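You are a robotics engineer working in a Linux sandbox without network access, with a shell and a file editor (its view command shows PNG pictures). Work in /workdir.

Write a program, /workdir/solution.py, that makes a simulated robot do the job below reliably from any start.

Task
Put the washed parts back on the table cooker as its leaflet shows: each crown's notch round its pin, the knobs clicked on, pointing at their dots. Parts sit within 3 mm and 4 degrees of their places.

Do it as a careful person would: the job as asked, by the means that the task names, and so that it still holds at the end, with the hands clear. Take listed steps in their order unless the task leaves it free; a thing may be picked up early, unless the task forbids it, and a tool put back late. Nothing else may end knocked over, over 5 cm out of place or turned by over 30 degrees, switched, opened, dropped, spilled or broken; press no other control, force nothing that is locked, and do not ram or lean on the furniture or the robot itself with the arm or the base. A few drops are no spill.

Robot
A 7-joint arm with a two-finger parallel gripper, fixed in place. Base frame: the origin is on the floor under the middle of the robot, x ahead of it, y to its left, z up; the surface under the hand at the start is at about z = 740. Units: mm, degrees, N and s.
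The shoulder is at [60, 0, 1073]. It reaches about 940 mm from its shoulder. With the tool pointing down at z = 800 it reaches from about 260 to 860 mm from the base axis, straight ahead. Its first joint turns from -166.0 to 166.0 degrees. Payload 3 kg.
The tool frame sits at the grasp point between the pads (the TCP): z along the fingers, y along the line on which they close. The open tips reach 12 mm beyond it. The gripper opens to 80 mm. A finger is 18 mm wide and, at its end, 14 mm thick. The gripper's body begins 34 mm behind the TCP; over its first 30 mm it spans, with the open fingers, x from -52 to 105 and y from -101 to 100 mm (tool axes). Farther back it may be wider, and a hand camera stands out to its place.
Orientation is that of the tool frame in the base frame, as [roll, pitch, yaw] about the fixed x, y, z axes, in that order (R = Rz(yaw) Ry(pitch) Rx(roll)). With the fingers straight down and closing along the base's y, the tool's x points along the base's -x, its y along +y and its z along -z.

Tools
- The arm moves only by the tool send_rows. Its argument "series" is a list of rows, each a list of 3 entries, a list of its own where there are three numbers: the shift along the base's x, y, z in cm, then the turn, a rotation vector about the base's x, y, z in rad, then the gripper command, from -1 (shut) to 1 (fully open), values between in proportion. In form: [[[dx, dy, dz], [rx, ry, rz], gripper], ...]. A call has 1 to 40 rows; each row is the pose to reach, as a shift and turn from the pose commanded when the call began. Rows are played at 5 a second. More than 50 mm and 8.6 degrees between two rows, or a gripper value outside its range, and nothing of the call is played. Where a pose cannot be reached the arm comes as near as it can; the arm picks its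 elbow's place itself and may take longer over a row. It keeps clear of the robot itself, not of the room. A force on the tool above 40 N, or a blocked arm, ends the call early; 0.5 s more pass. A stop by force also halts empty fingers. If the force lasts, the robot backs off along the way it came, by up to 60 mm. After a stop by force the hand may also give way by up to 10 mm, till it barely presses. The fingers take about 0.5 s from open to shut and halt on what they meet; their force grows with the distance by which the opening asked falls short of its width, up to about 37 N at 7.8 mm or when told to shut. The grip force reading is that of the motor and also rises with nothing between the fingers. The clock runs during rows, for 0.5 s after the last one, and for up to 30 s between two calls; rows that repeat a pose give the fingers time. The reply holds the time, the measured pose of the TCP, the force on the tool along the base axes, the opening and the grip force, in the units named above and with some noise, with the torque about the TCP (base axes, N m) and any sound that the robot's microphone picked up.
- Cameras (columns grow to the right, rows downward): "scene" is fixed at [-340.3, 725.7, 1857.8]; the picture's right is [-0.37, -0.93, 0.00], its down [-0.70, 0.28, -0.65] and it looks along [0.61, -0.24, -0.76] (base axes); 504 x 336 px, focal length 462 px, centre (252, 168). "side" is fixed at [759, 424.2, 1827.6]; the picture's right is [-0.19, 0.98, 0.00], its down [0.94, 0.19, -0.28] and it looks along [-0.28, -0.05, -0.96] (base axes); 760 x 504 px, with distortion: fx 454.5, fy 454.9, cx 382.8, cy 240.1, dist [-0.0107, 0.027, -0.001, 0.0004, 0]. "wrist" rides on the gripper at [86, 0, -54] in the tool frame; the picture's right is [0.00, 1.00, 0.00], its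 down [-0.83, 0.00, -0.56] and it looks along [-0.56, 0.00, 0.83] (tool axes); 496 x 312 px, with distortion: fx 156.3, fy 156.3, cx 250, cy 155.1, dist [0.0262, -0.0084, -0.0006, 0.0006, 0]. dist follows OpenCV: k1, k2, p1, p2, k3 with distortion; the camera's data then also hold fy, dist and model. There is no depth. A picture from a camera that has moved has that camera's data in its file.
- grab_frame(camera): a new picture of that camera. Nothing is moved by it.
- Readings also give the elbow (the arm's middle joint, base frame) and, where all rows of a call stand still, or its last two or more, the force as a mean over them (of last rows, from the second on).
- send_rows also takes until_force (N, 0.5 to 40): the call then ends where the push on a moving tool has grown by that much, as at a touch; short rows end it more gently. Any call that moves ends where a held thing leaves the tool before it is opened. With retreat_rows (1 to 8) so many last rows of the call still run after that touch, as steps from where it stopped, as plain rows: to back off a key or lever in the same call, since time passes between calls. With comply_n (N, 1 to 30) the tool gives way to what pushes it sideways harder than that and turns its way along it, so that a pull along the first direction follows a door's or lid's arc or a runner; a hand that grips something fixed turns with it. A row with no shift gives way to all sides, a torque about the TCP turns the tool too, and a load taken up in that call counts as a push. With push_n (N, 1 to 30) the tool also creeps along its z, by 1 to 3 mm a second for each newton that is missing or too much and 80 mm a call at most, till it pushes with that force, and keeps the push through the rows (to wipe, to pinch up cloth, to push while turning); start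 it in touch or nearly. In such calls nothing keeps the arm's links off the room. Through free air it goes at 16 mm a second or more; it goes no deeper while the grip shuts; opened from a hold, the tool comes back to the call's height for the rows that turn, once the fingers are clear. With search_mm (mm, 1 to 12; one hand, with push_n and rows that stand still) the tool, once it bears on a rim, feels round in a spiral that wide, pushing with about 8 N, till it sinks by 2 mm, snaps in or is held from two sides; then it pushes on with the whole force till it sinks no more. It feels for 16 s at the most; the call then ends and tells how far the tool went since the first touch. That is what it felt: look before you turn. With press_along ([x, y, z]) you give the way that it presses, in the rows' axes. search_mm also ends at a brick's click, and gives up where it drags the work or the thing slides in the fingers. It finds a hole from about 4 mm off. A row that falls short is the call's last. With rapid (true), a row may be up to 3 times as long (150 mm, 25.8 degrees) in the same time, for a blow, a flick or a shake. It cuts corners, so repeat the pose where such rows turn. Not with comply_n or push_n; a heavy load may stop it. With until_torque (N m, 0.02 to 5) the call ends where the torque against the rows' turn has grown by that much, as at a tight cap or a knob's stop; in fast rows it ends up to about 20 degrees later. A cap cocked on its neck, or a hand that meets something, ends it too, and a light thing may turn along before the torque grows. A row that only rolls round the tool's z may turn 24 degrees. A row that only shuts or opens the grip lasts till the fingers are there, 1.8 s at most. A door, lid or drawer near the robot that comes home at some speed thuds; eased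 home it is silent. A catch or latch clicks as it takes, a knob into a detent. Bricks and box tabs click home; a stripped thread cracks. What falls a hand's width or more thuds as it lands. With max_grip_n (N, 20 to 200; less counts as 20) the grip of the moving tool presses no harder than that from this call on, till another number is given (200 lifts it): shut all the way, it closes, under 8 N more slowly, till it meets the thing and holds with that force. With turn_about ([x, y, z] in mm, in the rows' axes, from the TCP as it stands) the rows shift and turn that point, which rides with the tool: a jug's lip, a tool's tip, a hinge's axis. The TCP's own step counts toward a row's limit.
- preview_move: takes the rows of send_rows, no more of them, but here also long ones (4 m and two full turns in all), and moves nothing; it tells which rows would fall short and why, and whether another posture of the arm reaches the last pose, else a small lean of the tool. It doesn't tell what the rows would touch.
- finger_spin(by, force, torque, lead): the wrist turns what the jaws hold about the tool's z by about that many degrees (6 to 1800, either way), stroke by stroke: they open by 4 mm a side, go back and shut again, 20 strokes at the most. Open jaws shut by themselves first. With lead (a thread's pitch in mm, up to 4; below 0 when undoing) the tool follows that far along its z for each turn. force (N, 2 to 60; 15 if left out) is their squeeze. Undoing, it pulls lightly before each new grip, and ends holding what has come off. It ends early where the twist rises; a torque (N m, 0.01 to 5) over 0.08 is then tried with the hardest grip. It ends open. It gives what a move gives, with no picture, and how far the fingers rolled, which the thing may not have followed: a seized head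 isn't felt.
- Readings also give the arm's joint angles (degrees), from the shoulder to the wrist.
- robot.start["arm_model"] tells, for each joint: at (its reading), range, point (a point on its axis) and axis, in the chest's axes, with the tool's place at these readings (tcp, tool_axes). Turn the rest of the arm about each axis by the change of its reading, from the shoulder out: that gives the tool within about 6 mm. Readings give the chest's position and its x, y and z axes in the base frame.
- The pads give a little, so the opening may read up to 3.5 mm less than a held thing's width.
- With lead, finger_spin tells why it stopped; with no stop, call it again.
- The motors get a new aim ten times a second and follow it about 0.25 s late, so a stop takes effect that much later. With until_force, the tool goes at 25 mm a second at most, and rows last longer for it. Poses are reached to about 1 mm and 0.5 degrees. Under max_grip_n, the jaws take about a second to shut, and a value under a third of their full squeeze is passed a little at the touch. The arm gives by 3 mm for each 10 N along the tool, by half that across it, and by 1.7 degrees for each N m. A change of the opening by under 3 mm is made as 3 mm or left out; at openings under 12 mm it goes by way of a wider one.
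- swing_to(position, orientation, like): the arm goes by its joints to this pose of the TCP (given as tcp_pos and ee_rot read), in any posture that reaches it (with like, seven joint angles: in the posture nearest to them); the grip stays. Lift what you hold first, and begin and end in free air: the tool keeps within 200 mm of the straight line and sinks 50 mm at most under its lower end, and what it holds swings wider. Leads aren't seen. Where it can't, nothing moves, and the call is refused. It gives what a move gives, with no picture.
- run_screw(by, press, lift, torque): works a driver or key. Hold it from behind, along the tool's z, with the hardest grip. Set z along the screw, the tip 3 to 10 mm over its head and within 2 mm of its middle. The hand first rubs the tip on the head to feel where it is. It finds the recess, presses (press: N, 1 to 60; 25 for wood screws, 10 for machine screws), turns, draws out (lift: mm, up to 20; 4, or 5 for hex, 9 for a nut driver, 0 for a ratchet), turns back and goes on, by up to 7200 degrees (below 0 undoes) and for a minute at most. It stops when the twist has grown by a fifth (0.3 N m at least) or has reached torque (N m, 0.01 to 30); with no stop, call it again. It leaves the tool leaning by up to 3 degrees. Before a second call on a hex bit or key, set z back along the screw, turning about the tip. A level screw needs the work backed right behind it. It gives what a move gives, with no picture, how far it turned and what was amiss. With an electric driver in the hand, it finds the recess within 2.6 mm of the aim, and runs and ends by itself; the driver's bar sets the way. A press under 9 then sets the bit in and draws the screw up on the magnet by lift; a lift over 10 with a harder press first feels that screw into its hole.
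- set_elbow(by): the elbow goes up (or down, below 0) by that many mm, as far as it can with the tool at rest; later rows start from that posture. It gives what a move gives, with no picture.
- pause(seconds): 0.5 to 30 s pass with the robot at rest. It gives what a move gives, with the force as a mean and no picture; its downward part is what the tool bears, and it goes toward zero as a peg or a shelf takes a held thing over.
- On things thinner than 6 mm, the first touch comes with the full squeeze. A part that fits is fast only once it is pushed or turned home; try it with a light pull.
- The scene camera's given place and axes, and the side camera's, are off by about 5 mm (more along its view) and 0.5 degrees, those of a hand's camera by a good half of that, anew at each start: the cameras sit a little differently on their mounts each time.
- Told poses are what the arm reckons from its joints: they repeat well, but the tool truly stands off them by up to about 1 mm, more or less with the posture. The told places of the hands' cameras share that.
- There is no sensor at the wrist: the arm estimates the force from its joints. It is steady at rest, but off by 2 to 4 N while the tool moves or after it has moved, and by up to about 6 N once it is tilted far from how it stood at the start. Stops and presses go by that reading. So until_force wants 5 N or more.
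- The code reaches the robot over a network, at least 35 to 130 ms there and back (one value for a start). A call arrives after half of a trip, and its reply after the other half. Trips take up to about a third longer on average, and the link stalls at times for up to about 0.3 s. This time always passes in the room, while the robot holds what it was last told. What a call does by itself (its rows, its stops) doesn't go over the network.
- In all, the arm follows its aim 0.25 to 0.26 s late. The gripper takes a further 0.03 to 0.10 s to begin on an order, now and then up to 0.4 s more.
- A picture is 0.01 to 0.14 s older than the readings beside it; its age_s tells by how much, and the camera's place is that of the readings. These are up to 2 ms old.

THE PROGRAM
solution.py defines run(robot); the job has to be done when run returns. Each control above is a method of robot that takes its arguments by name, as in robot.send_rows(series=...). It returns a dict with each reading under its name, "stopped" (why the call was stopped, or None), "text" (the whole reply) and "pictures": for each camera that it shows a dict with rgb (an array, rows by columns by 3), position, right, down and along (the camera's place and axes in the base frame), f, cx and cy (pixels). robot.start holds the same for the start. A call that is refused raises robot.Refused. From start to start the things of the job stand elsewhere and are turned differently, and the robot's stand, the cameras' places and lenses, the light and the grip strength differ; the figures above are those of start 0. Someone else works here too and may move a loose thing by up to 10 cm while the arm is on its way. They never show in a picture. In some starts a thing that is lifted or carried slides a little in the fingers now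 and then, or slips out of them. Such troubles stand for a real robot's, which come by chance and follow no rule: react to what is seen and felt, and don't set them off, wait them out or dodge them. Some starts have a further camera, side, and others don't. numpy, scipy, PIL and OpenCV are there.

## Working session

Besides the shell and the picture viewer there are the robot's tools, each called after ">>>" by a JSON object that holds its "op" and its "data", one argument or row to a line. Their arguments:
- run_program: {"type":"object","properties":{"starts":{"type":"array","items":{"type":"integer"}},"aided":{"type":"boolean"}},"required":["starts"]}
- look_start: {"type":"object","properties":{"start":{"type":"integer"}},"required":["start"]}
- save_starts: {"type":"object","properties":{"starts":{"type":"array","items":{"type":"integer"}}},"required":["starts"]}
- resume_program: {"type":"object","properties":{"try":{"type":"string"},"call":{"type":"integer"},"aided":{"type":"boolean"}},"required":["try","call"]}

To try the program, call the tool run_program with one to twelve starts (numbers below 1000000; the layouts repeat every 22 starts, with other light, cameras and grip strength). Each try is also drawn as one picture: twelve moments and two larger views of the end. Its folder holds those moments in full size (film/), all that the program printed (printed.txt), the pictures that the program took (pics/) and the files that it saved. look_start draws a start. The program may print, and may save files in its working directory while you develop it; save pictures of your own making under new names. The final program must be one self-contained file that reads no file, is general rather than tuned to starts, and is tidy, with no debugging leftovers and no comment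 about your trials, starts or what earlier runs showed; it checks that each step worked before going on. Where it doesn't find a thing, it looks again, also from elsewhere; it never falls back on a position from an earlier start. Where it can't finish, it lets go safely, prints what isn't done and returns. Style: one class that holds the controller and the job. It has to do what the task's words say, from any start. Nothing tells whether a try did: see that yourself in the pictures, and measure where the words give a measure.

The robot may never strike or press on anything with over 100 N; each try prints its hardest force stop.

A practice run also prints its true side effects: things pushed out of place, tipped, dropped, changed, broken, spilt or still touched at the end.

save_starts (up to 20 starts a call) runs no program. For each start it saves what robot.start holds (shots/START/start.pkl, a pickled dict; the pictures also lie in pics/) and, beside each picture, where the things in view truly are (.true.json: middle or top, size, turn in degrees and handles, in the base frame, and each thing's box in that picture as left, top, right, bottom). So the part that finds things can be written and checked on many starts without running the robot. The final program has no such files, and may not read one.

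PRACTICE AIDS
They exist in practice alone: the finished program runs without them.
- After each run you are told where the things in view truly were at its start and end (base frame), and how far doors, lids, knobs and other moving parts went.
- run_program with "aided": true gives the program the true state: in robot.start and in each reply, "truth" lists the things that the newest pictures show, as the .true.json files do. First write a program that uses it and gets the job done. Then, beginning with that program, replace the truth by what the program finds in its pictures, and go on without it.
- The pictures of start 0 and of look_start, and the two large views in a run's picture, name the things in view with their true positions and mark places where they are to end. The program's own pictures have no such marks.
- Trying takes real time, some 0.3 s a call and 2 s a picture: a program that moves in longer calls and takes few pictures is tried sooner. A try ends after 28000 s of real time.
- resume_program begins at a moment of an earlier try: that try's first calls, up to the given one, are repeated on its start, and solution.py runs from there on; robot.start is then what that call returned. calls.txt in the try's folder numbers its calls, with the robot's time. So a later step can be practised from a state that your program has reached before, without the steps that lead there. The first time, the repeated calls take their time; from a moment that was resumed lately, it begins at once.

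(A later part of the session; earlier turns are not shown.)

```bash
cd /workdir; ls; ls dev src; cat src/a_core.py
```

```text
dev
pics
runs
shots
solution.py
src
start0
v
dev:
base.py
build.sh
cal1.py
core.py
dbg.py
dims.py
e1.py
e2.py
geo.py
hand.py
hooks.py
lay.py
lib.py
prof.py
shapes.py
show.py
sol.py
t1.py
t2.py
unw.py
x_blind.py

src:
a_core.py
b_shapes.py
c_job.py
"""Puts the washed parts back on the table cooker, in the order of its leaflet.

Things are found by their round edges and measured by laying models of their edges on the hand
camera's pictures. Poses are 4 x 4 matrices in the base frame, in mm and degrees.
"""
from contextlib import suppress
from functools import lru_cache
from types import SimpleNamespace

import cv2
import numpy as np
from scipy.ndimage import maximum_filter, shift
from scipy.spatial.transform import Rotation

# ---------------------------------------------------------------- poses

inverse = np.linalg.inv


def frame(x=0.0, y=0.0, z=0.0, yaw=0.0, pitch=0.0, roll=0.0):
    pose = np.eye(4)
    pose[:3, :3] = Rotation.from_euler("xyz", [roll, pitch, yaw], degrees=True).as_matrix()
    pose[:3, 3] = x, y, z
    return pose


def twist(step):
    """The pose given by a shift and a rotation vector."""
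    pose = np.eye(4)
    pose[:3, :3] = cv2.Rodrigues(np.radians(step[3:6]))[0]
    pose[:3, 3] = step[:3]
    return pose


def untwist(pose):
    return np.r_[pose[:3, 3], Rotation.from_matrix(pose[:3, :3]).as_rotvec(degrees=True)]


def carry(pose, points):
    return points @ pose[:3, :3].T + pose[:3, 3]


def raised(pose, by):
    return frame(z=by) @ pose


def at_height(pose, z):
    return raised(pose, z - pose[2, 3])


def apart(a, b):
    return np.linalg.norm(a[:3, 3] - b[:3, 3])


def unit(vectors):
    return vectors / (np.linalg.norm(vectors, axis=-1, keepdims=True) + 1e-9)


def wrap(angle, period=360.0):
    return (angle + period / 2) % period - period / 2


def yaw_of(pose):
    return np.degrees(np.arctan2(pose[1, 0] - pose[0, 1], pose[0, 0] + pose[1, 1]))


def tilt_of(pose):
    return np.degrees(np.arccos(np.clip(pose[2, 2], -1, 1)))


# ---------------------------------------------------------------- solids and their edges

OUTLINE, PAINT, CREASE, SLIT = range(4)
"""Edge kinds: a dark thing's outline, paint that is dark on the left, any step, a dark line."""


def tube(inner, outer, low, high, x=0.0, y=0.0):
    return SimpleNamespace(round=True, at=frame(x, y), inner=inner, outer=outer, low=low, high=high)


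def block(xs, ys, zs, yaw=0.0):
    return SimpleNamespace(round=False, at=frame(yaw=yaw), box=np.array([xs, ys, zs], float).T)


def circle(kind, radius, z, x=0.0, y=0.0, spacing=2.0):
    """Rows of point, direction and kind along a level circle."""
    angle = np.linspace(0, 2 * np.pi, max(12, int(2 * np.pi * radius / spacing)), endpoint=False)
    cos, sin, one = np.cos(angle), np.sin(angle), np.ones_like(angle)
    return np.c_[x + radius * cos, y + radius * sin, z * one, -sin, cos, 0 * one, kind * one]


def path(kind, *corners, at=np.eye(4), spacing=2.0):
    """Rows of point, direction and kind along straight stretches from corner to corner."""
    corners, rows = carry(at, np.array(corners, float)), []
    for a, b in zip(corners, corners[1:]):
        count = max(1, int(np.linalg.norm(b - a) / spacing))
        rows += [np.r_[a + (b - a) * (k + 0.5) / count, unit(b - a), kind] for k in range(count)]
    return np.array(rows)


def outlines(solids, spacing=2.0):
    edges = []
    for s in solids:
        if s.round:
            edges += [circle(OUTLINE, r, z, *s.at[:2, 3], spacing)
                      for r in (s.inner, s.outer) if r for z in (s.low, s.high)]
            continue
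        (x0, y0, z0), (x1, y1, z1) = s.box
        lap = [(x0, y0), (x1, y0), (x1, y1), (x0, y1), (x0, y0)]
        edges += [path(OUTLINE, *[(*c, z) for c in lap], at=s.at, spacing=spacing) for z in (z0, z1)]
        edges += [path(OUTLINE, (*c, z0), (*c, z1), at=s.at, spacing=spacing) for c in lap[1:]]
    return edges


def blocked(solids, eye, points, reach=1.0, margin=0.0):
    """Which rays from the eye meet a solid within `reach` times the way to their point."""
    hit = np.zeros(len(points), bool)
    for s in solids:
        origin = (eye - s.at[:3, 3]) @ s.at[:3, :3]
        way = (points - eye) @ s.at[:3, :3]
        way[np.abs(way) < 1e-9] = 1e-9
        if s.round:
            ends = (np.array([[s.low - margin], [s.high + margin]]) - origin[2]) / way[:, 2]
            near, far = np.maximum(ends.min(0), 0), np.minimum(ends.max(0), reach)
            closest = np.clip(-(way[:, :2] @ origin[:2]) / (way[:, :2] ** 2).sum(1), near, far)
            r = np.linalg.norm(origin[:2] + np.array([closest, near, far])[..., None] * way[:, :2], axis=2)
            hit |= (near < far) & (r[0] < s.outer + margin) & (r[1:].max(0) > s.inner - margin)
        else:
            ends = (s.box + [[-margin], [margin]] - origin)[:, None] / way
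            hit |= np.maximum(ends.min(0).max(1), 0) < np.minimum(ends.max(0).min(1), reach)
    return hit


def distance(solids, points):
    """The least distance from the points to the solids; below zero where one is inside."""
    least = np.inf
    for s in solids if len(points) else ():
        p = (points - s.at[:3, 3]) @ s.at[:3, :3]
        if s.round:
            r = np.hypot(p[:, 0], p[:, 1])
            beyond = np.c_[np.maximum(r - s.outer, (s.inner or -np.inf) - r),
                           np.maximum(p[:, 2] - s.high, s.low - p[:, 2])]
        else:
            beyond = np.maximum(p - s.box[1], s.box[0] - p)
        least = min(least, (np.linalg.norm(np.maximum(beyond, 0), axis=1) + np.minimum(beyond.max(1), 0)).min())
    return least


def clearance(shape, pose, things, enough=25.0):
    """How far a shape at a pose stays from the things, each a shape and its pose."""
    least = enough
    for other, other_pose in things:
        between = inverse(other_pose) @ pose
        for a, b, carrier in ((shape, other, between), (other, shape, inverse(between))):
            points = carry(carrier, a.wire)
            near = np.all((points > b.bounds[0] - enough) & (points < b.bounds[1] + enough), axis=1)
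            least = min(least, distance(b.solids, points[near]))
    return least


# ---------------------------------------------------------------- pictures


def make_view(picture):
    """A picture with its lens, its camera's pose and its brightness gradient."""
    rgb = np.asarray(picture["rgb"], np.float32)
    grey = cv2.GaussianBlur(rgb.mean(2), (0, 0), 0.6)
    level = cv2.GaussianBlur(grey, (0, 0), 8) + 30
    slope = np.dstack([cv2.Scharr(grey, cv2.CV_32F, *d) / (32 * level) for d in ((1, 0), (0, 1))])
    camera = np.eye(4)
    camera[:3, :3] = Rotation.from_matrix(np.array([picture[k] for k in ("right", "down", "along")]).T).as_matrix()
    camera[:3, 3] = picture["position"]
    return SimpleNamespace(
        rgb=rgb, grey=grey, slope=slope, camera=camera, screens=[],
        grain=max(0.012, 2.5 * np.percentile(np.linalg.norm(slope, axis=2), 30)),
        focal=np.array([picture["f"], picture.get("fy", picture["f"])]),
        centre=np.array([picture["cx"], picture["cy"]]), dist=picture.get("dist", np.zeros(5)))


def project(view, pose, points):
    """The pixels of points given in the frame `pose`; what is behind the camera lands far outside."""
    points = carry(inverse(view.camera) @ pose, points)
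    flat = np.clip(points[..., :2] / np.maximum(points[..., 2:], 1e-3), -2.5, 2.5)
    x, y = flat[..., 0], flat[..., 1]
    k1, k2, p1, p2, k3 = view.dist
    r2 = np.minimum(x * x + y * y, 4.0)
    bulge = 1 + r2 * (k1 + r2 * (k2 + r2 * k3))
    bent = np.stack([x * bulge + 2 * p1 * x * y + p2 * (r2 + 2 * x * x),
                     y * bulge + 2 * p2 * x * y + p1 * (r2 + 2 * y * y)], -1)
    return bent * view.focal + view.centre


def inside(view, pixels, border=3):
    return np.all((pixels > border) & (pixels < np.array(view.grey.shape[::-1]) - 1 - border), -1)


def sample(image, pixels):
    return cv2.remap(image, pixels.astype(np.float32), None, cv2.INTER_LINEAR)


def visible_edges(shape, pose, view, screens):
    """The shape's edge points that show in a view, with the picture's normal from dark to light."""
    eye = (inverse(pose) @ view.camera)[:3, 3]
    points, ways, kinds = shape.edges[:, :3], shape.edges[:, 3:6], shape.edges[:, 6]
    left = np.cross(ways, unit(points - eye))
    keep = (np.linalg.norm(left, axis=1) > 0.3) & inside(view, project(view, pose, points))
    points, ways, kinds, left = points[keep], ways[keep], kinds[keep], unit(left[keep])
    on_left = blocked(shape.solids, eye, points + 0.15 * left, 9.0)
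    on_right = blocked(shape.solids, eye, points - 0.15 * left, 9.0)
    keep = np.where(kinds == OUTLINE, on_left != on_right, ~blocked(shape.solids, eye, points, 1.0, -0.3))
    for screen, screen_pose in view.screens + screens:
        back = inverse(screen_pose)
        keep &= ~blocked(screen.solids, (back @ view.camera)[:3, 3], carry(back @ pose, points), 1.0, 0.7)
    side = np.where((kinds == OUTLINE) & on_right, -1.0, 1.0)[keep]
    points, ways = points[keep], ways[keep]
    pixels = project(view, pose, points)
    along = unit(project(view, pose, points + 0.1 * ways) - pixels)
    return SimpleNamespace(points=points, kinds=kinds[keep], pixels=pixels,
                           normals=along[:, ::-1] * [-1, 1] * side[:, None])


def edge_strength(view, edges, pixels):
    """The slope across and along each edge point at each of its candidate pixels, in grains."""
    if not len(pixels):
        return np.zeros((2, *pixels.shape[:2]))
    normals, kinds = edges.normals[:, None], edges.kinds[:, None]
    slope = sample(view.slope, pixels)
    across = slope[..., 0] * normals[..., 0] + slope[..., 1] * normals[..., 1]
    along = slope[..., 0] * normals[..., 1] - slope[..., 1] * normals[..., 0]
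    strength = np.where(kinds == CREASE, np.abs(across), across)
    slits = edges.kinds == SLIT
    if slits.any():
        n = normals[slits]
        rise, fall = ((sample(view.slope, pixels[slits] + s * n) * s * n).sum(-1) for s in (1, -1))
        strength[slits] = (rise + fall) / 2 - np.abs(rise - fall) / 4
    return strength / view.grain, np.abs(along) / view.grain


def belief(strength):
    """From 0 to 1: how surely a slope of so many grains is an edge."""
    return np.maximum(strength, 0) ** 2 / (strength ** 2 + 1.5)


def edge_offsets(view, edges, reach):
    """Per edge point, the way in pixels along its normal to the picture's edge, and a weight."""
    steps = np.arange(-reach - 0.5, reach + 0.6, 0.5)
    strength, askew = edge_strength(view, edges, edges.pixels[:, None] + steps[:, None] * edges.normals[:, None])
    middle = strength[:, 1:-1]
    peak = (middle >= strength[:, :-2]) & (middle > strength[:, 2:])
    clear = np.maximum(middle - askew[:, 1:-1], 0) * peak
    best = np.argmax(np.sqrt(clear) * np.exp(-0.7 * (steps[1:-1] / reach) ** 2), axis=1)
    rows = np.arange(len(best))
    before, at, after = strength[rows[:, None], np.clip(best[:, None] + [-1, 1, 3], 0, len(steps) - 1)].T
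    between = np.clip(0.5 * (before - after) / np.minimum(before - 2 * at + after, -1e-6), -0.5, 0.5)
    return steps[best + 1] + between, belief(clear[rows, best])


def align(shape, views, screens, poses_for, spread, reaches=(5, 3.5, 2.5, 1.5, 1.5)):
    """Finds the unknowns that lay a shape's edges on those in the views.

    `poses_for(unknowns)` gives the shape's pose for each view, and `spread` tells how far each
    unknown may be from zero. Returns the unknowns and each edge point's agreement from 0 to 1.
    """
    spread = np.maximum(spread, 1e-3)
    x = np.zeros(len(spread))

    def misses(unknowns):
        return np.concatenate([((project(view, pose, e.points) - e.pixels) * e.normals).sum(1) - offsets
                               for view, pose, e, (offsets, _) in zip(views, poses_for(unknowns), seen, found)])

    for reach in reaches:
        seen = [visible_edges(shape, pose, view, screens) for view, pose in zip(views, poses_for(x))]
        found = [edge_offsets(view, edges, reach) for view, edges in zip(views, seen)]
        trust = np.concatenate([weights for _, weights in found])
        miss = misses(x)
        rate = np.array([(misses(x + 0.01 * d) - miss) / 0.01 for d in np.eye(len(x))]).T
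        step = np.zeros(len(x))
        for width in reach * np.array([0.8, 0.6, 0.45, 0.3, 0.3]):
            weighted = rate.T * trust / (1 + ((miss + rate @ step) / width) ** 2) ** 2
            step = -np.linalg.solve(weighted @ rate + np.diag(spread ** -2), weighted @ miss + x / spread ** 2)
        x = x + step
    return x, trust * np.exp(-((miss + rate @ step) / 0.9) ** 2)


def best_match(shape, poses, shifts, views, screens):
    """Of all the poses, each moved by each of the shifts, the one whose edges show best."""
    totals, counts = np.zeros((len(poses), len(shifts))), np.zeros((len(poses), 1))
    for k, pose in enumerate(poses):
        for view in views:
            edges = visible_edges(shape, pose, view, screens)
            pixels = project(view, pose, edges.points[:, None] + shifts @ pose[:3, :3])
            strength, askew = edge_strength(view, edges, pixels)
            totals[k] += belief(strength - askew).sum(0)
            counts[k] += len(pixels)
    merit = totals - 0.5 * counts * (totals / np.maximum(counts, 1)).max()
    k, j = np.unravel_index(merit.argmax(), merit.shape)
    return frame(*shifts[j]) @ poses[k]


def lattice(pose, xs=(0,), ys=(0,), zs=(0,)):
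    """Shifts along a pose's axes, in all combinations."""
    return np.stack(np.meshgrid(xs, ys, zs), -1).reshape(-1, 3) @ pose[:3, :3].T


def circle_votes(view, area, span, cell, circles):
    """Over a level area: how well circles (radius, height, which side is dark) show round each spot."""
    xs, ys = np.meshgrid(*(np.arange(-half, half + cell, cell) for half in span))
    votes = np.zeros(xs.shape)
    for z in {z for _, z, _ in circles}:
        pixels = project(view, area, np.dstack([xs, ys, np.full(xs.shape, z)])).astype(np.float32)
        slope = sample(view.slope, pixels)
        way = np.arctan2(*((slope * np.gradient(pixels, axis=axis)).sum(-1) for axis in (0, 1)))
        sure = (belief(np.linalg.norm(slope, axis=2) / view.grain) * inside(view, pixels)).astype(np.float32)
        for radius, _, dark in (c for c in circles if c[1] == z):
            steps = cell * np.arange(-int(radius / cell) - 1, int(radius / cell) + 2)
            spoke = steps + 1j * steps[:, None]
            rim = np.maximum(1 - np.abs(np.abs(spoke) - radius) / cell, 0)
            for turns, share in ((1, 0.5 * dark), (2, 0.5)) if dark else ((2, 1.0),):
                for wave in (np.cos, np.sin):
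                    votes += cv2.filter2D(sure * wave(turns * way), -1, share * rim * wave(turns * np.angle(spoke)) / rim.sum(),
                                          borderType=cv2.BORDER_CONSTANT)
    return votes / len(circles)


def peaks(votes, span, cell, count):
    """The strongest spots of a map of votes, each as its row and column and its x and y."""
    rows, columns = np.nonzero(votes == maximum_filter(votes, int(30 / cell) | 1))
    best = np.argsort(-votes[rows, columns])[:count]
    return [((r, c), c * cell - span[0], r * cell - span[1]) for r, c in zip(rows[best], columns[best])]
```

```bash
cd /workdir; cat src/b_shapes.py
```

```text
# ---------------------------------------------------------------- the cooker, its parts and the hand
# A part's origin is the middle of its underside. The cooker's is on its top, midway between the
# burners, with y towards the back. A part in its place is not turned against the cooker.

DOWN = np.diag([-1.0, 1.0, -1.0, 1.0])
CAMERA_MOUNT = np.array([[0, -0.8269, -0.5624, 86.4], [1, 0, 0, 0], [0, -0.5624, 0.8269, -54.6], [0, 0, 0, 1]])


def shape_of(solids, edges=(), **facts):
    wire = np.vstack(outlines(solids, 4))[:, :3]
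    return SimpleNamespace(solids=solids, edges=np.vstack(edges or [np.zeros((0, 7))]), wire=wire,
                           bounds=np.array([wire.min(0), wire.max(0)]), **facts)


def crown_shape(radius, top):
    solids = [tube(6.2, radius - 0.5, 6, 17.7), tube(7.9, top - 0.6, 17, 24.4), tube(6.2, radius - 10, 0, 6)]
    edges = [circle(PAINT, 5.9, 21.6, spacing=1.5), circle(CREASE, 7.6, 25, spacing=1.5),
             circle(CREASE, top, 23.6), circle(CREASE, radius, 6, spacing=4)]
    edges += [path(CREASE, (x, -np.sqrt(radius ** 2 - x ** 2), 7), (x, -np.sqrt(radius ** 2 - x ** 2), 17), spacing=1.2)
              for x in (-5, 5)]
    edges += [path(SLIT, (radius, 0, 13), (radius, 0, 18), (radius - 3.2, 0, 19.3), at=frame(yaw=yaw), spacing=1.5)
              for yaw in range(-66, 247, 12)]
    return shape_of(solids, edges, kind="crown", radius=radius, period=360, turns=range(0, 12, 2),
                    circles=[(5.9, 21.6, 1), (top, 23.6, 0), (radius, 6, 0)])


def cap_shape(radius):
    solids = [tube(0, radius, 0, 7.8), tube(0, radius - 1.9, 5, 10)]
    bevel = [circle(CREASE, radius - 1.9, 10), circle(CREASE, radius, 7.8), circle(CREASE, radius, 0)]
    return shape_of(solids, outlines(solids, 3) + bevel, kind="cap", radius=radius, period=0, turns=[0],
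                    circles=[(radius, 0, 1), (radius, 7.8, 1)])


def support_shape():
    solids = [tube(65.1, 71.9, 0, 8.2)]
    for yaw in range(45, 360, 90):
        solids += [block((29.5, 73.5), (-2.6, 2.6), (35.5, 43.4), yaw), block((66, 73.5), (-2.6, 2.6), (5, 36), yaw)]
    return shape_of(solids, outlines(solids, 3), kind="support", radius=73, period=90, turns=range(0, 90, 3),
                    circles=[(71.9, 0, 1), (71.9, 8.2, 1), (65.1, 0, -1), (65.1, 8.2, -1)])


def ring_shape():
    solids = [tube(23, 28.1, 0, 12), tube(45, 50, 6, 12)]
    edges = [circle(CREASE, r, z, spacing=2.5) for r in (23, 28.1, 45, 50) for z in ((12,) if r < 40 else (6, 12))]
    for yaw in range(0, 360, 60):
        solids.append(block((27, 46), (-1.75, 1.75), (6, 12), yaw))
        edges += [path(CREASE, (30, y, z), (43.5, y, z), at=frame(yaw=yaw)) for y in (-1.75, 1.75) for z in (6, 12)]
    return shape_of(solids, edges, kind="ring", radius=50, period=60, turns=range(0, 60, 3),
                    circles=[(r, 12, 0) for r in (23, 28.1, 45, 50)])


def knob_shape():
    solids = [tube(0, 17.9, 0, 5.7), tube(0, 17, 3, 7.4), block((-5.55, 5.55), (-16.4, 16.4), (5, 23.3))]
    pointer = [(-1.55, 2.8, 24), (-1.55, 15.3, 24), (1.55, 15.3, 24), (1.55, 2.8, 24), (-1.55, 2.8, 24)]
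    return shape_of(solids, outlines(solids, 1.5) + [path(PAINT, *pointer, spacing=0.8)],
                    kind="knob", radius=18, period=360, turns=range(0, 360, 6),
                    circles=[(17.9, 0, 1), (17.9, 5.7, 1)])


def cooker_shape():
    solids, edges, burners = [block((-200, 200), (-146, 90), (-62, 0))], [], {}
    for x, bore, seat in ((-100, 20.3, 32), (100, 13.4, 25)):
        solids += [tube(bore, seat, 0, 7, x), tube(60.7, 62.5, 0, 7, x)]
        edges += [circle(PAINT, bore, 6.9, x), circle(CREASE, seat, 7.8, x), circle(CREASE, 60.7, 7, x, spacing=5)]
        burners[x] = [(bore, 6.9, 1), (62.5, 0, 1), (62.5, 7, 1)]
    for x in (-45, 45):
        solids.append(tube(0, 3, 0, 18, x, -118))
        edges += [circle(PAINT, 2.8, 0, x, -92, 0.8), circle(PAINT, 3, 0, x, -118, 1)]
        for dx, y, size in ((-26, -118.8, 1.0), (-17, -137.6, 0.7)):
            flame = size * np.array([(2.3, 0, 0), (0, 5, 0), (-2.3, 0, 0), (0, -3.2, 0), (2.3, 0, 0)])
            edges.append(path(PAINT, *flame, at=frame(x + dx, y), spacing=1.2))
    return shape_of(solids, edges, kind="cooker", height=62, burners=burners)


@lru_cache
def fingers_shape(gap):
    """Both fingers in the tool's frame, each as pad, shank and root."""
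    return shape_of([block((-half, half), sorted(side * (gap / 2 + np.array(across))), along)
                     for side in (1, -1)
                     for half, across, along in ((9, (0, 14), (-6, 12)), (10, (4, 21), (-16, -6)), (11, (8, 27), (-35, -16)))])


HAND = shape_of([block((-23, 23), (-103, 103), (-108, -34)), block((-54, -23), (-17, 17), (-85, -44)),
                 block((23, 76), (-10, 10), (-100, -68)), block((76, 112), (-16, 16), (-86, -60)),
                 block((90, 104), (-16, 16), (-60, -50)), tube(0, 46, -200, -108)])
"""Palm, the box on its back, the camera's stalk, the camera and the wrist, in the tool's frame."""
PALM = shape_of([block((-25, 25), (-104, 104), (-108, -34))])
LEAFLET = shape_of([block((-260, 260), (180, 300), (-62, 200))])
"""The room behind the cooker that the hand keeps out of."""
COOKER, SUPPORT, KNOB = cooker_shape(), support_shape(), knob_shape()
STEPS = {
    "large crown": (crown_shape(30, 25.8), frame(-100, 0, 0.5)),
    "small crown": (crown_shape(23, 19.6), frame(100, 0, 0.5)),
    "large cap": (cap_shape(30), frame(-100, 0, 20)),
    "small cap": (cap_shape(23), frame(100, 0, 20)),
    "left pan support": (SUPPORT, frame(-100, 0, 0)),
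    "right pan support": (SUPPORT, frame(100, 0, 0)),
    "coffee pot ring": (ring_shape(), frame(100, 0, 38)),
    "left knob": (KNOB, frame(-45, -118, 0)),
    "right knob": (KNOB, frame(45, -118, 0)),
}
"""The leaflet's order, with each part's shape and its place on the cooker."""


def cooker_guesses(view, area, span, cell):
    """Poses of the cooker that fit the two burners as one view shows them, with their votes."""
    burners = {x: circle_votes(view, area, span, cell, circles) for x, circles in COOKER.burners.items()}
    yaws = np.arange(0, 360, 2)
    ways = np.c_[np.sin(np.radians(yaws)), np.cos(np.radians(yaws))] / cell
    pairs = np.array([np.minimum(*(shift(votes, -x * way, order=0) for x, votes in burners.items())) for way in ways])
    votes, turn = pairs.max(0), yaws[pairs.argmax(0)]
    return [(area @ frame(x, y, 0, turn[spot]), votes[spot]) for spot, x, y in peaks(votes, span, cell, 2)]


def notch_of(shape, pose, view):
    """A crown's pose, turned by whole ports so that its notch lies where three ports are missing.

    Also tells how clear that is, as the lead over the next best turn, in ports.
    """
    angles = np.radians(np.arange(-90, 270, 6))
    radii = shape.radius - np.array([[0.7], [1.4], [2.1]])
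    points = np.dstack([radii * np.cos(angles), radii * np.sin(angles), np.full((3, 60), 18.5)])
    grey = np.log(sample(view.grey, project(view, pose, points)).mean(0) + 10)
    dark = np.maximum(np.minimum(grey[1::2], np.roll(grey[1::2], 1)) - grey[::2], 0)
    three = dark + np.roll(dark, 1) + np.roll(dark, -1)
    first, second = np.argsort(three)[:2]
    return pose @ frame(yaw=12 * first), (three[second] - three[first]) / (np.median(dark) + 0.01)


def grasps_of(shape):
    """Ways to hold a part: the tool in its frame, the width held, the opening and a cost."""
    def grasp(at, z, heading, lean, width, play, cost):
        tool = at @ frame(0, 0, z + 0.12 * abs(lean), heading, -lean) @ DOWN
        return SimpleNamespace(tool=tool, width=width, opening=min(width + play, 80), cost=cost + (lean / 12) ** 2)

    middle, around, leans = np.eye(4), range(0, 360, 15), (0, 10, -10, 20, -20)
    if shape.kind == "crown":
        return [grasp(middle, 21, heading, lean, 2 * shape.radius, 16, abs(wrap(heading - 90)) / 60)
                for heading in around if abs(wrap(heading, 180)) > 25 for lean in leans]
    if shape.kind == "cap":
        return [grasp(middle, 13.5, heading, lean, 2 * shape.radius, 16, 0) for heading in around for lean in leans[:3]]
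    if shape.kind == "support":
        return [grasp(frame(yaw=arm) @ frame(40), 46, heading, lean, 6, 24, heading == 0)
                for arm in range(45, 360, 90) for heading in (0, 180) for lean in (*leans, 30, -30)]
    if shape.kind == "ring":
        return [grasp(frame(yaw=spoke) @ frame(36.5), 17, heading, lean, 27, 15, 0)
                for spoke in range(0, 360, 60) for heading in (90, 270) for lean in leans]
    bar = [grasp(middle, z, heading, 0, width, 18, cost + (z - 23) ** 2 / 16)
           for heading, width, cost in ((90, 11.5, 0), (270, 11.5, 0.5), (0, 33, 2), (180, 33, 2)) for z in (23, 27, 30)]
    return bar + [grasp(middle, 13.5, heading, lean, 36, 14, 6) for heading in around for lean in leans]
```

```bash
cd /workdir; cat src/c_job.py
```

```text
# ---------------------------------------------------------------- the job

TABLE = 740.0
SURE = {"cooker": 0.4, "crown": 0.36, "cap": 0.5, "support": 0.45, "ring": 0.5, "knob": 0.55}
"""The share of its edges that a thing has to show to count as seen."""
LYING, LOOSE = (5, 5, 0, 0, 0, 5), (4, 4, 4, 5, 5, 5)
"""How far a fit may shift and turn a thing that lies flat, and one that may lie askew."""


class CookerJob:
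    """Moves the arm, keeps track of the cooker and its parts, and fits them one by one.

    A step that goes wrong raises RuntimeError; the job then frees the hand and tries it anew.
    """

    def __init__(self, robot):
        self.robot = robot
        self.reading = robot.start
        self.shoulder = np.add(robot.start["chest position"], robot.start["arm_model"]["point"][1])
        self.aim = self.measured()
        self.drift = np.eye(4)
        self.mount_error = np.eye(4)
        self.opening = 80.0
        self.cooker = frame(z=TABLE + COOKER.height)
        self.poses = {}
        self.seated = []
        self.held = None
        self.bumps = []

    # ------------------------------------------------------------ moving

    def measured(self):
        return frame(*self.reading["tcp_pos"], *self.reading["ee_rot"][::-1])

    @property
    def tool(self):
        """The commanded pose, shifted to agree with the poses that come with the pictures."""
        return self.drift @ self.aim

    @property
    def safe_height(self):
        return self.cooker[2, 3] + 85

    def bearing(self, pose):
        x, y = pose[:2, 3] - self.shoulder[:2]
        return np.degrees(np.arctan2(y, x))

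    def heading(self, tool):
        """Where the hand camera faces, counted so that it runs on through the last joint's range."""
        middle = self.bearing(tool) + 45
        return middle + wrap(yaw_of(tool @ DOWN) - middle)

    def strain(self, tool):
        """A cost that rises near the ends of the arm's reach and of its last joint's range."""
        wrist = carry(tool, np.array([0, 0, -207.0])) - self.shoulder
        axial = wrist @ tool[:3, 2]
        stretch = np.hypot(axial, np.sqrt(wrist @ wrist - axial ** 2) - 88)
        wound = abs(self.heading(tool) - self.bearing(tool) - 45)
        if stretch > 710 or wound > 152:
            return np.inf
        return (max(stretch - 665, 0) / 20) ** 2 + (max(wound - 120, 0) / 25) ** 2

    def way(self, start, end, step, about):
        """Poses from one tool pose to another; the point `about` in the tool's frame goes straight."""
        ends = []
        for tool in (start, end):
            heading = self.heading(tool)
            ends.append(np.r_[carry(tool, about), untwist(frame(yaw=-heading) @ tool @ DOWN)[3:], heading])
        change = ends[1] - ends[0]
        turn = abs(change[6]) + np.linalg.norm(change[3:6])
        length = np.linalg.norm(change[:3]) + np.radians(turn) * np.linalg.norm(about)
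        count = int(max(length / step, turn / 8)) + 1
        states = [ends[0] + change * (k + 1) / count for k in range(count)]
        return [frame(*s[:3], s[6]) @ twist(np.r_[0, 0, 0, s[3:6]]) @ DOWN @ frame(*-about) for s in states]

    def play(self, poses, **options):
        """Sends poses as rows and returns why the arm stopped early, if it did."""
        for first in range(0, len(poses), 40):
            start, rows = self.tool, []
            for pose in poses[first:first + 40]:
                turn = Rotation.from_matrix(pose[:3, :3] @ start[:3, :3].T).as_rotvec()
                rows.append([((pose - start)[:3, 3] / 10).tolist(), turn.tolist(), self.opening / 40 - 1])
            self.reading = self.robot.send_rows(series=rows, **options)
            self.aim = inverse(self.drift) @ pose
            error = untwist(inverse(self.aim) @ self.measured())
            astray = self.reading["stopped"] or np.abs(error).max() > 2.5
            self.aim = self.measured() if astray else self.aim @ twist(0.25 * error)
            if self.reading["stopped"]:
                return self.reading["stopped"]
        return None

    def move(self, *goals, step=40.0):
        """Goes through free air from goal to goal."""
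        about = self.held.pose[:3, 3] if self.held else np.zeros(3)
        poses = [self.tool]
        for goal in goals:
            poses += self.way(poses[-1], goal, step, about) + [goal]
        stop = self.play(poses[1:])
        if stop or apart(self.tool, goals[-1]) > 6:
            raise RuntimeError(f"the arm didn't arrive ({stop})")

    def feel(self, goal, force, step=5.0):
        """Goes slowly towards a goal and tells whether it touched something on the way."""
        return bool(self.play(self.way(self.tool, goal, step, np.zeros(3)) + [goal], until_force=force))

    def travel(self, goal):
        """Takes the empty hand up, across above all that stands on the table, and to a high goal."""
        self.move(at_height(self.tool, max(self.tool[2, 3], self.safe_height)), goal)

    def grip(self, opening):
        self.opening = float(opening)
        self.play([self.tool] * 2)
        return self.reading["finger_gap"]

    # ------------------------------------------------------------ seeing

    def look(self):
        view = make_view(self.robot.grab_frame(camera="wrist")["pictures"]["wrist"])
        view.tool = view.camera @ inverse(CAMERA_MOUNT)
        view.camera = view.camera @ self.mount_error
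        view.screens = [(fingers_shape(round(self.reading["finger_gap"]) - 1), view.tool), (PALM, view.tool)]
        self.drift = frame(*(view.tool[:3, 3] - self.reading["tcp_pos"]))
        return view

    def look_at(self, spot, away, turn=0.0, lean=0.0):
        """Looks at a spot from `away` mm, leaning further outwards where the reach asks for it."""
        for lean in np.arange(lean, 46, 5):
            tool = frame(*spot[:3, 3], self.bearing(spot), -lean) @ frame(z=away, yaw=turn) @ DOWN
            tool = at_height(tool, max(tool[2, 3], self.safe_height + max(lean - 25, 0) * 2))
            if self.strain(tool) < 3:
                self.travel(tool)
                return self.look()
        raise RuntimeError("a spot is too far off to be looked at")

    def look_down_on(self, pose):
        """Looks from close by and straight above, where all ports of a crown show."""
        def cost(tool):
            swing = abs(self.heading(tool) - self.heading(self.tool)) / 150
            return swing + self.strain(tool) + self.outreach(tool) + self.crowding(tool, 80, self.things())

        tool = min((frame(*pose[:3, 3], heading) @ frame(70, 0, 92) @ DOWN for heading in range(0, 360, 20)), key=cost)
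        self.travel(at_height(tool, max(tool[2, 3], self.safe_height)))
        self.feel(tool, 10)
        return self.look()

    def things(self, but=None):
        """The cooker and the parts whose poses are known, each as its shape and pose."""
        return [(COOKER, self.cooker)] + [(STEPS[name][0], pose) for name, pose in self.poses.items() if name != but]

    def fit(self, shape, pose, views, screens, spread):
        """The pose near a given one that fits the views best, and the share of edges that agree."""
        step, agreement = align(shape, views, screens, lambda x: [pose @ twist(x)] * len(views), spread)
        return pose @ twist(step), agreement.sum() / max(len(agreement), 30)

    def examine(self, shape, pose, views, screens):
        """Fits a part of which only the rough place is known."""
        for steps in ((-4, -2, 0, 2, 4), (-0.6, 0, 0.6)):
            turned = [pose @ frame(yaw=yaw) for yaw in shape.turns]
            pose = best_match(shape, turned, lattice(pose, steps, steps), views, screens)
            pose, score = self.fit(shape, pose, views, screens, LYING)
        return pose, score

    def spot(self, name, views, area, span):
        """The best match for a part on a level area, leaving out what is known to be something else."""
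        shape, others = STEPS[name][0], self.things(but=name)
        votes = [circle_votes(view, area, span, 2, shape.circles) for view in views]
        found = []
        for cell, x, y in peaks(np.max(votes, axis=0), span, 2, 8):
            pose = area @ frame(x, y)
            if len(found) < 3 and clearance(shape, pose, others) > -2.5:
                view = views[np.argmax([each[cell] for each in votes])]
                found.append(self.examine(shape, pose, [view], others))
                if found[-1][1] > SURE[shape.kind] + 0.15:
                    break
        return max(found, key=lambda match: match[1], default=(None, 0))

    def find_cooker(self):
        """Tries what the cameras take for the cooker; failing that, looks round with the hand."""
        area, span = frame(300, 0, TABLE + COOKER.height), (700, 1000)
        views = [make_view(picture) for picture in self.robot.start["pictures"].values()]
        for bearing in (0, 40, -40, 80, -80):
            guesses = [guess for view in views for guess in cooker_guesses(view, area, span, 4)]
            for pose, _ in sorted(guesses, key=lambda guess: -guess[1])[:3]:
                if np.linalg.norm(pose[:3, 3] - self.shoulder) < 1000 and self.confirm_cooker(pose):
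                    return
            views = [self.look_at(frame(yaw=bearing) @ frame(550, 0, TABLE), 330),
                     make_view(self.robot.grab_frame(camera="scene")["pictures"]["scene"])]
        raise RuntimeError("the cooker wasn't found")

    def confirm_cooker(self, guess):
        view = self.look_at(guess, 240)
        near = cooker_guesses(view, guess, (260, 260), 2)[0][0]
        pose, score = max((self.fit(COOKER, near @ frame(yaw=yaw), [view], [], (5, 5, 3, 0, 0, 2)) for yaw in (0, 180)),
                          key=lambda match: match[1])
        if score > SURE["cooker"]:
            self.cooker = frame(*pose[:2, 3], guess[2, 3], yaw_of(pose))
        return score > SURE["cooker"]

    def calibrate(self):
        """Measures the cooker's pose and the camera's seat on the hand together, from all round."""
        views = [self.look_at(self.cooker @ frame(0, -45), away, turn, lean)
                 for away, turn, lean in ((130, -85, 0), (110, 0, 25), (170, 85, 0), (120, 165, 0), (100, 0, -15))]

        def poses_for(x):
            return [view.camera @ inverse(view.camera @ twist(x[:6])) @ self.cooker @ twist(x[6:]) for view in views]

        x, agreement = align(COOKER, views, [], poses_for, (4, 4, 4, 1, 1, 1, 5, 5, 1, 0, 0, 2), (8, 6, 4, 3, 2, 1.5, 1.5))
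        if agreement.mean() < SURE["cooker"]:
            raise RuntimeError("the views of the cooker don't agree")
        self.mount_error = self.mount_error @ twist(x[:6])
        self.cooker = self.cooker @ twist(x[6:])

    def survey(self, turn=0):
        """Looks over the table round the cooker for all parts that are still to be fitted."""
        table = self.cooker @ frame(z=-COOKER.height)
        views = [self.look_at(table @ frame(x, y), 270, turn) for x, y in ((320, -120), (0, -230), (-320, -120))]
        self.poses = {name: self.poses[name] for name in self.seated}
        for name in sorted(STEPS, key=lambda name: -STEPS[name][0].radius):
            if name not in self.seated:
                pose, score = self.spot(name, views, table @ frame(0, -30), (520, 340))
                if score > 0.8 * SURE[STEPS[name][0].kind]:
                    self.poses[name] = pose

    def locate(self, name):
        """Measures a loose part from above; if it isn't there, looks nearby and then all round."""
        shape = STEPS[name][0]
        for turn in (0, 0, 60, -60, 120):
            if name not in self.poses:
                self.survey(turn)
            if name not in self.poses:
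                continue
            last = self.poses.pop(name)
            views = [self.look_at(last, 140, turn)]
            pose, score = self.spot(name, views, last, (200, 200))
            if score < SURE[shape.kind]:
                continue
            if shape.kind == "crown":
                view = self.look_down_on(pose)
                pose, score = self.examine(shape, pose, [view], self.things())
                pose, lead = notch_of(shape, pose, view)
                score *= lead > 0.2
            elif apart(pose, last) > 30:
                pose, score = self.examine(shape, pose, views + [self.look_at(pose, 140, turn)], self.things())
            self.poses[name] = pose
            if score > SURE[shape.kind]:
                return
        raise RuntimeError("it wasn't found")

    # ------------------------------------------------------------ planning

    def crowding(self, tool, opening, things):
        """A cost that rises as the hand or its open fingers come near to things."""
        return ((max(16 - clearance(HAND, tool, things), 0) / 4.5) ** 3
                + (max(7 - clearance(fingers_shape(round(opening)), tool, things), 0) / 2.5) ** 3)

    def outreach(self, tool):
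        """A cost for reaching sideways past the parts, or where the hand has met something before."""
        here = inverse(self.cooker)
        edge = max(np.abs(carry(here @ pose, shape.wire)[:, 0]).max() for shape, pose in self.things())
        beyond = max(np.abs(carry(here @ tool, HAND.wire)[:, 0]).max() - edge, 0)
        bumped = sum(apart(tool, bump) < 30 and abs(self.heading(tool) - self.heading(bump)) < 40 for bump in self.bumps)
        return (beyond / 30) ** 2 + 30 * bumped

    def plan(self, name):
        """The grasp that suits both the part's pose and its place, and the way round that it goes on."""
        shape, place = STEPS[name]
        things = self.things(but=name) + [(LEAFLET, self.cooker)]
        options = []
        for grasp in grasps_of(shape):
            pick = self.poses[name] @ grasp.tool
            for yaw in range(0, 360, shape.period or 45):
                put = self.cooker @ place @ frame(yaw=yaw) @ grasp.tool
                swing = abs(self.heading(put) - self.heading(pick)) / 150
                options.append((grasp.cost + self.strain(pick) + self.strain(put) + swing, grasp, pick, put, yaw))
        best, least = None, np.inf
        for cost, grasp, pick, put, yaw in sorted(options, key=lambda option: option[0]):
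            if cost < least:
                cost += self.outreach(pick) + self.crowding(pick, grasp.opening, things)
            if cost < least:
                cost += self.crowding(put, grasp.opening, things)
            if cost < least:
                best, least = (grasp, place @ frame(yaw=yaw)), cost
        if best is None:
            raise RuntimeError("it is out of reach")
        return best

    # ------------------------------------------------------------ handling a part

    def pick(self, name, grasp):
        shape, others = STEPS[name][0], self.things(but=name)
        self.opening = grasp.opening
        self.travel(at_height(self.poses[name] @ grasp.tool, self.safe_height))
        for above in (40, 0):
            goal = self.poses[name] @ grasp.tool
            if self.feel(raised(goal, above), 10) and self.tool[2, 3] > goal[2, 3] + 2.5:
                self.bumps.append(goal)
                raise RuntimeError("the hand touched something on the way down")
            if not above and abs(self.grip(0) - grasp.width) > 4:
                raise RuntimeError("the fingers didn't shut on it as they should")
            view = self.look()
            self.poses[name], score = self.fit(shape, self.poses[name], [view], others, LYING)
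            if score < 0.8 * SURE[shape.kind]:
                raise RuntimeError("it isn't where it was")
        origin = self.poses.pop(name)
        self.held = SimpleNamespace(name=name, shape=shape, grasp=grasp, origin=origin, score=score,
                                    pose=inverse(view.tool) @ origin)

    def holding_at(self, pose):
        """The tool pose that puts the held part at a pose."""
        return pose @ inverse(self.held.pose)

    def bring(self, goal):
        """Carries the held part to a tool pose, as low as what stands between allows."""
        held, things = self.held, self.things()
        for z in np.arange(max(self.tool[2, 3] + 15, goal[2, 3]), self.safe_height + 60, 8):
            start, end = at_height(self.tool, z), at_height(goal, z)
            if all(min(clearance(held.shape, tool @ held.pose, things), clearance(HAND, tool, things),
                       clearance(fingers_shape(round(held.grasp.width)), tool, things)) > 9
                   for tool in self.way(start, end, 25, held.pose[:3, 3])):
                break
        self.move(start, end, goal, step=30)

    def check_hold(self, view):
        """Measures where the part sits in the fingers now, if it has slid or swung there."""
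        held = self.held
        if abs(self.reading["finger_gap"] - held.grasp.width) > 4:
            raise RuntimeError("it slipped from the fingers")
        before = view.tool @ held.pose
        pose, score = self.fit(held.shape, before, [view], [], LOOSE)
        if score < 0.8 * held.score:
            swung = [view.tool @ frame(pitch=pitch) @ held.pose for pitch in range(-30, 31, 3)]
            steps = np.arange(-12, 13)
            match = best_match(held.shape, swung, lattice(view.tool, xs=steps, zs=steps), [view], [])
            match = self.fit(held.shape, match, [view], [], LOOSE)
            if match[1] > score + 0.08:
                pose, score = match
        change = untwist(inverse(before) @ pose)
        if np.abs(change[:3]).max() > 2 or np.abs(change[3:]).max() > 4:
            held.pose, held.score = inverse(view.tool) @ pose, score

    def check_cooker(self, view):
        screens = self.things()[1:] + [(self.held.shape, view.tool @ self.held.pose)]
        pose, score = self.fit(COOKER, self.cooker, [view], screens, (1, 1, 0, 0, 0, 0.2))
        return pose

    def misfit(self, name, pose):
        """How far a part is from its place: sideways, upwards, in tilt and in turn."""
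        shape, place = STEPS[name]
        off = inverse(self.cooker @ place) @ pose
        turn = abs(wrap(yaw_of(off), shape.period)) if shape.period else 0.0
        return np.array([np.hypot(*off[:2, 3]), abs(off[2, 3]), tilt_of(off), turn])

    def seat(self, name, place):
        """Lowers the held part onto its place until it sits there, and lets go."""
        held = self.held
        entry = 21 if held.shape is KNOB else 14
        self.bring(raised(self.holding_at(self.cooker @ place), entry + 10))
        for _ in range(4):
            view = self.look()
            self.check_hold(view)
            goal = self.holding_at(self.check_cooker(view) @ place)
            self.move(raised(goal, entry), step=10)
            self.feel(raised(goal, -5), 8, step=3)
            if held.shape is KNOB and self.tool[2, 3] - goal[2, 3] < 9:
                self.feel(raised(goal, -12), 25, step=3)
            view = self.look()
            self.check_hold(view)
            if np.all(self.misfit(name, view.tool @ held.pose) < (2.5, 2.5, 5, 3)):
                return self.let_go()
            self.move(raised(goal, entry + 10), step=10)
        raise RuntimeError("it wouldn't sit in its place")

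    def let_go(self):
        held = self.held
        self.poses[held.name] = self.tool @ held.pose
        self.grip(held.grasp.opening - 3)
        self.held = None
        self.move(raised(self.tool, 45), step=15)

    def check_place(self, name):
        shape = STEPS[name][0]
        views = [self.look()]
        self.poses[name], score = self.fit(shape, self.poses[name], views, self.things(but=name), LOOSE)
        if score < 0.8 * SURE[shape.kind] or np.any(self.misfit(name, self.poses[name]) > (2.5, 2.5, 4, 3)):
            raise RuntimeError("it doesn't sit as it should")

    def free_hand(self):
        """Puts down what is still held where it was taken, opens the fingers and goes up."""
        if self.held and self.reading["finger_gap"] > 2:
            with suppress(RuntimeError):
                name, origin, goal = self.held.name, self.held.origin, self.holding_at(self.held.origin)
                self.bring(raised(goal, 20))
                self.feel(raised(goal, -5), 8)
                self.let_go()
                self.poses[name] = origin
        self.held = None
        self.grip(min(self.reading["finger_gap"] + 14, 80))
        self.travel(at_height(self.tool, max(self.tool[2, 3], self.safe_height)))
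        self.grip(80)

    def fit_part(self, name):
        self.opening = 80.0
        self.locate(name)
        grasp, place = self.plan(name)
        self.pick(name, grasp)
        self.seat(name, place)
        self.check_place(name)
        self.seated.append(name)

    def insist(self, what, step, *arguments, tries=3):
        for _ in range(tries):
            try:
                step(*arguments)
                return True
            except RuntimeError as trouble:
                print(f"{what}: {trouble}")
                self.free_hand()
        return False

    def run(self):
        self.find_cooker()
        self.calibrate()
        self.survey()
        for name in STEPS:
            if not self.insist(name, self.fit_part, name):
                break
        self.travel(at_height(self.tool, self.safe_height + 80))
        missing = [name for name in STEPS if name not in self.seated]
        print("Not done: " + ", ".join(missing) if missing else "All parts are in their places.")


def run(robot):
    CookerJob(robot).run()
```

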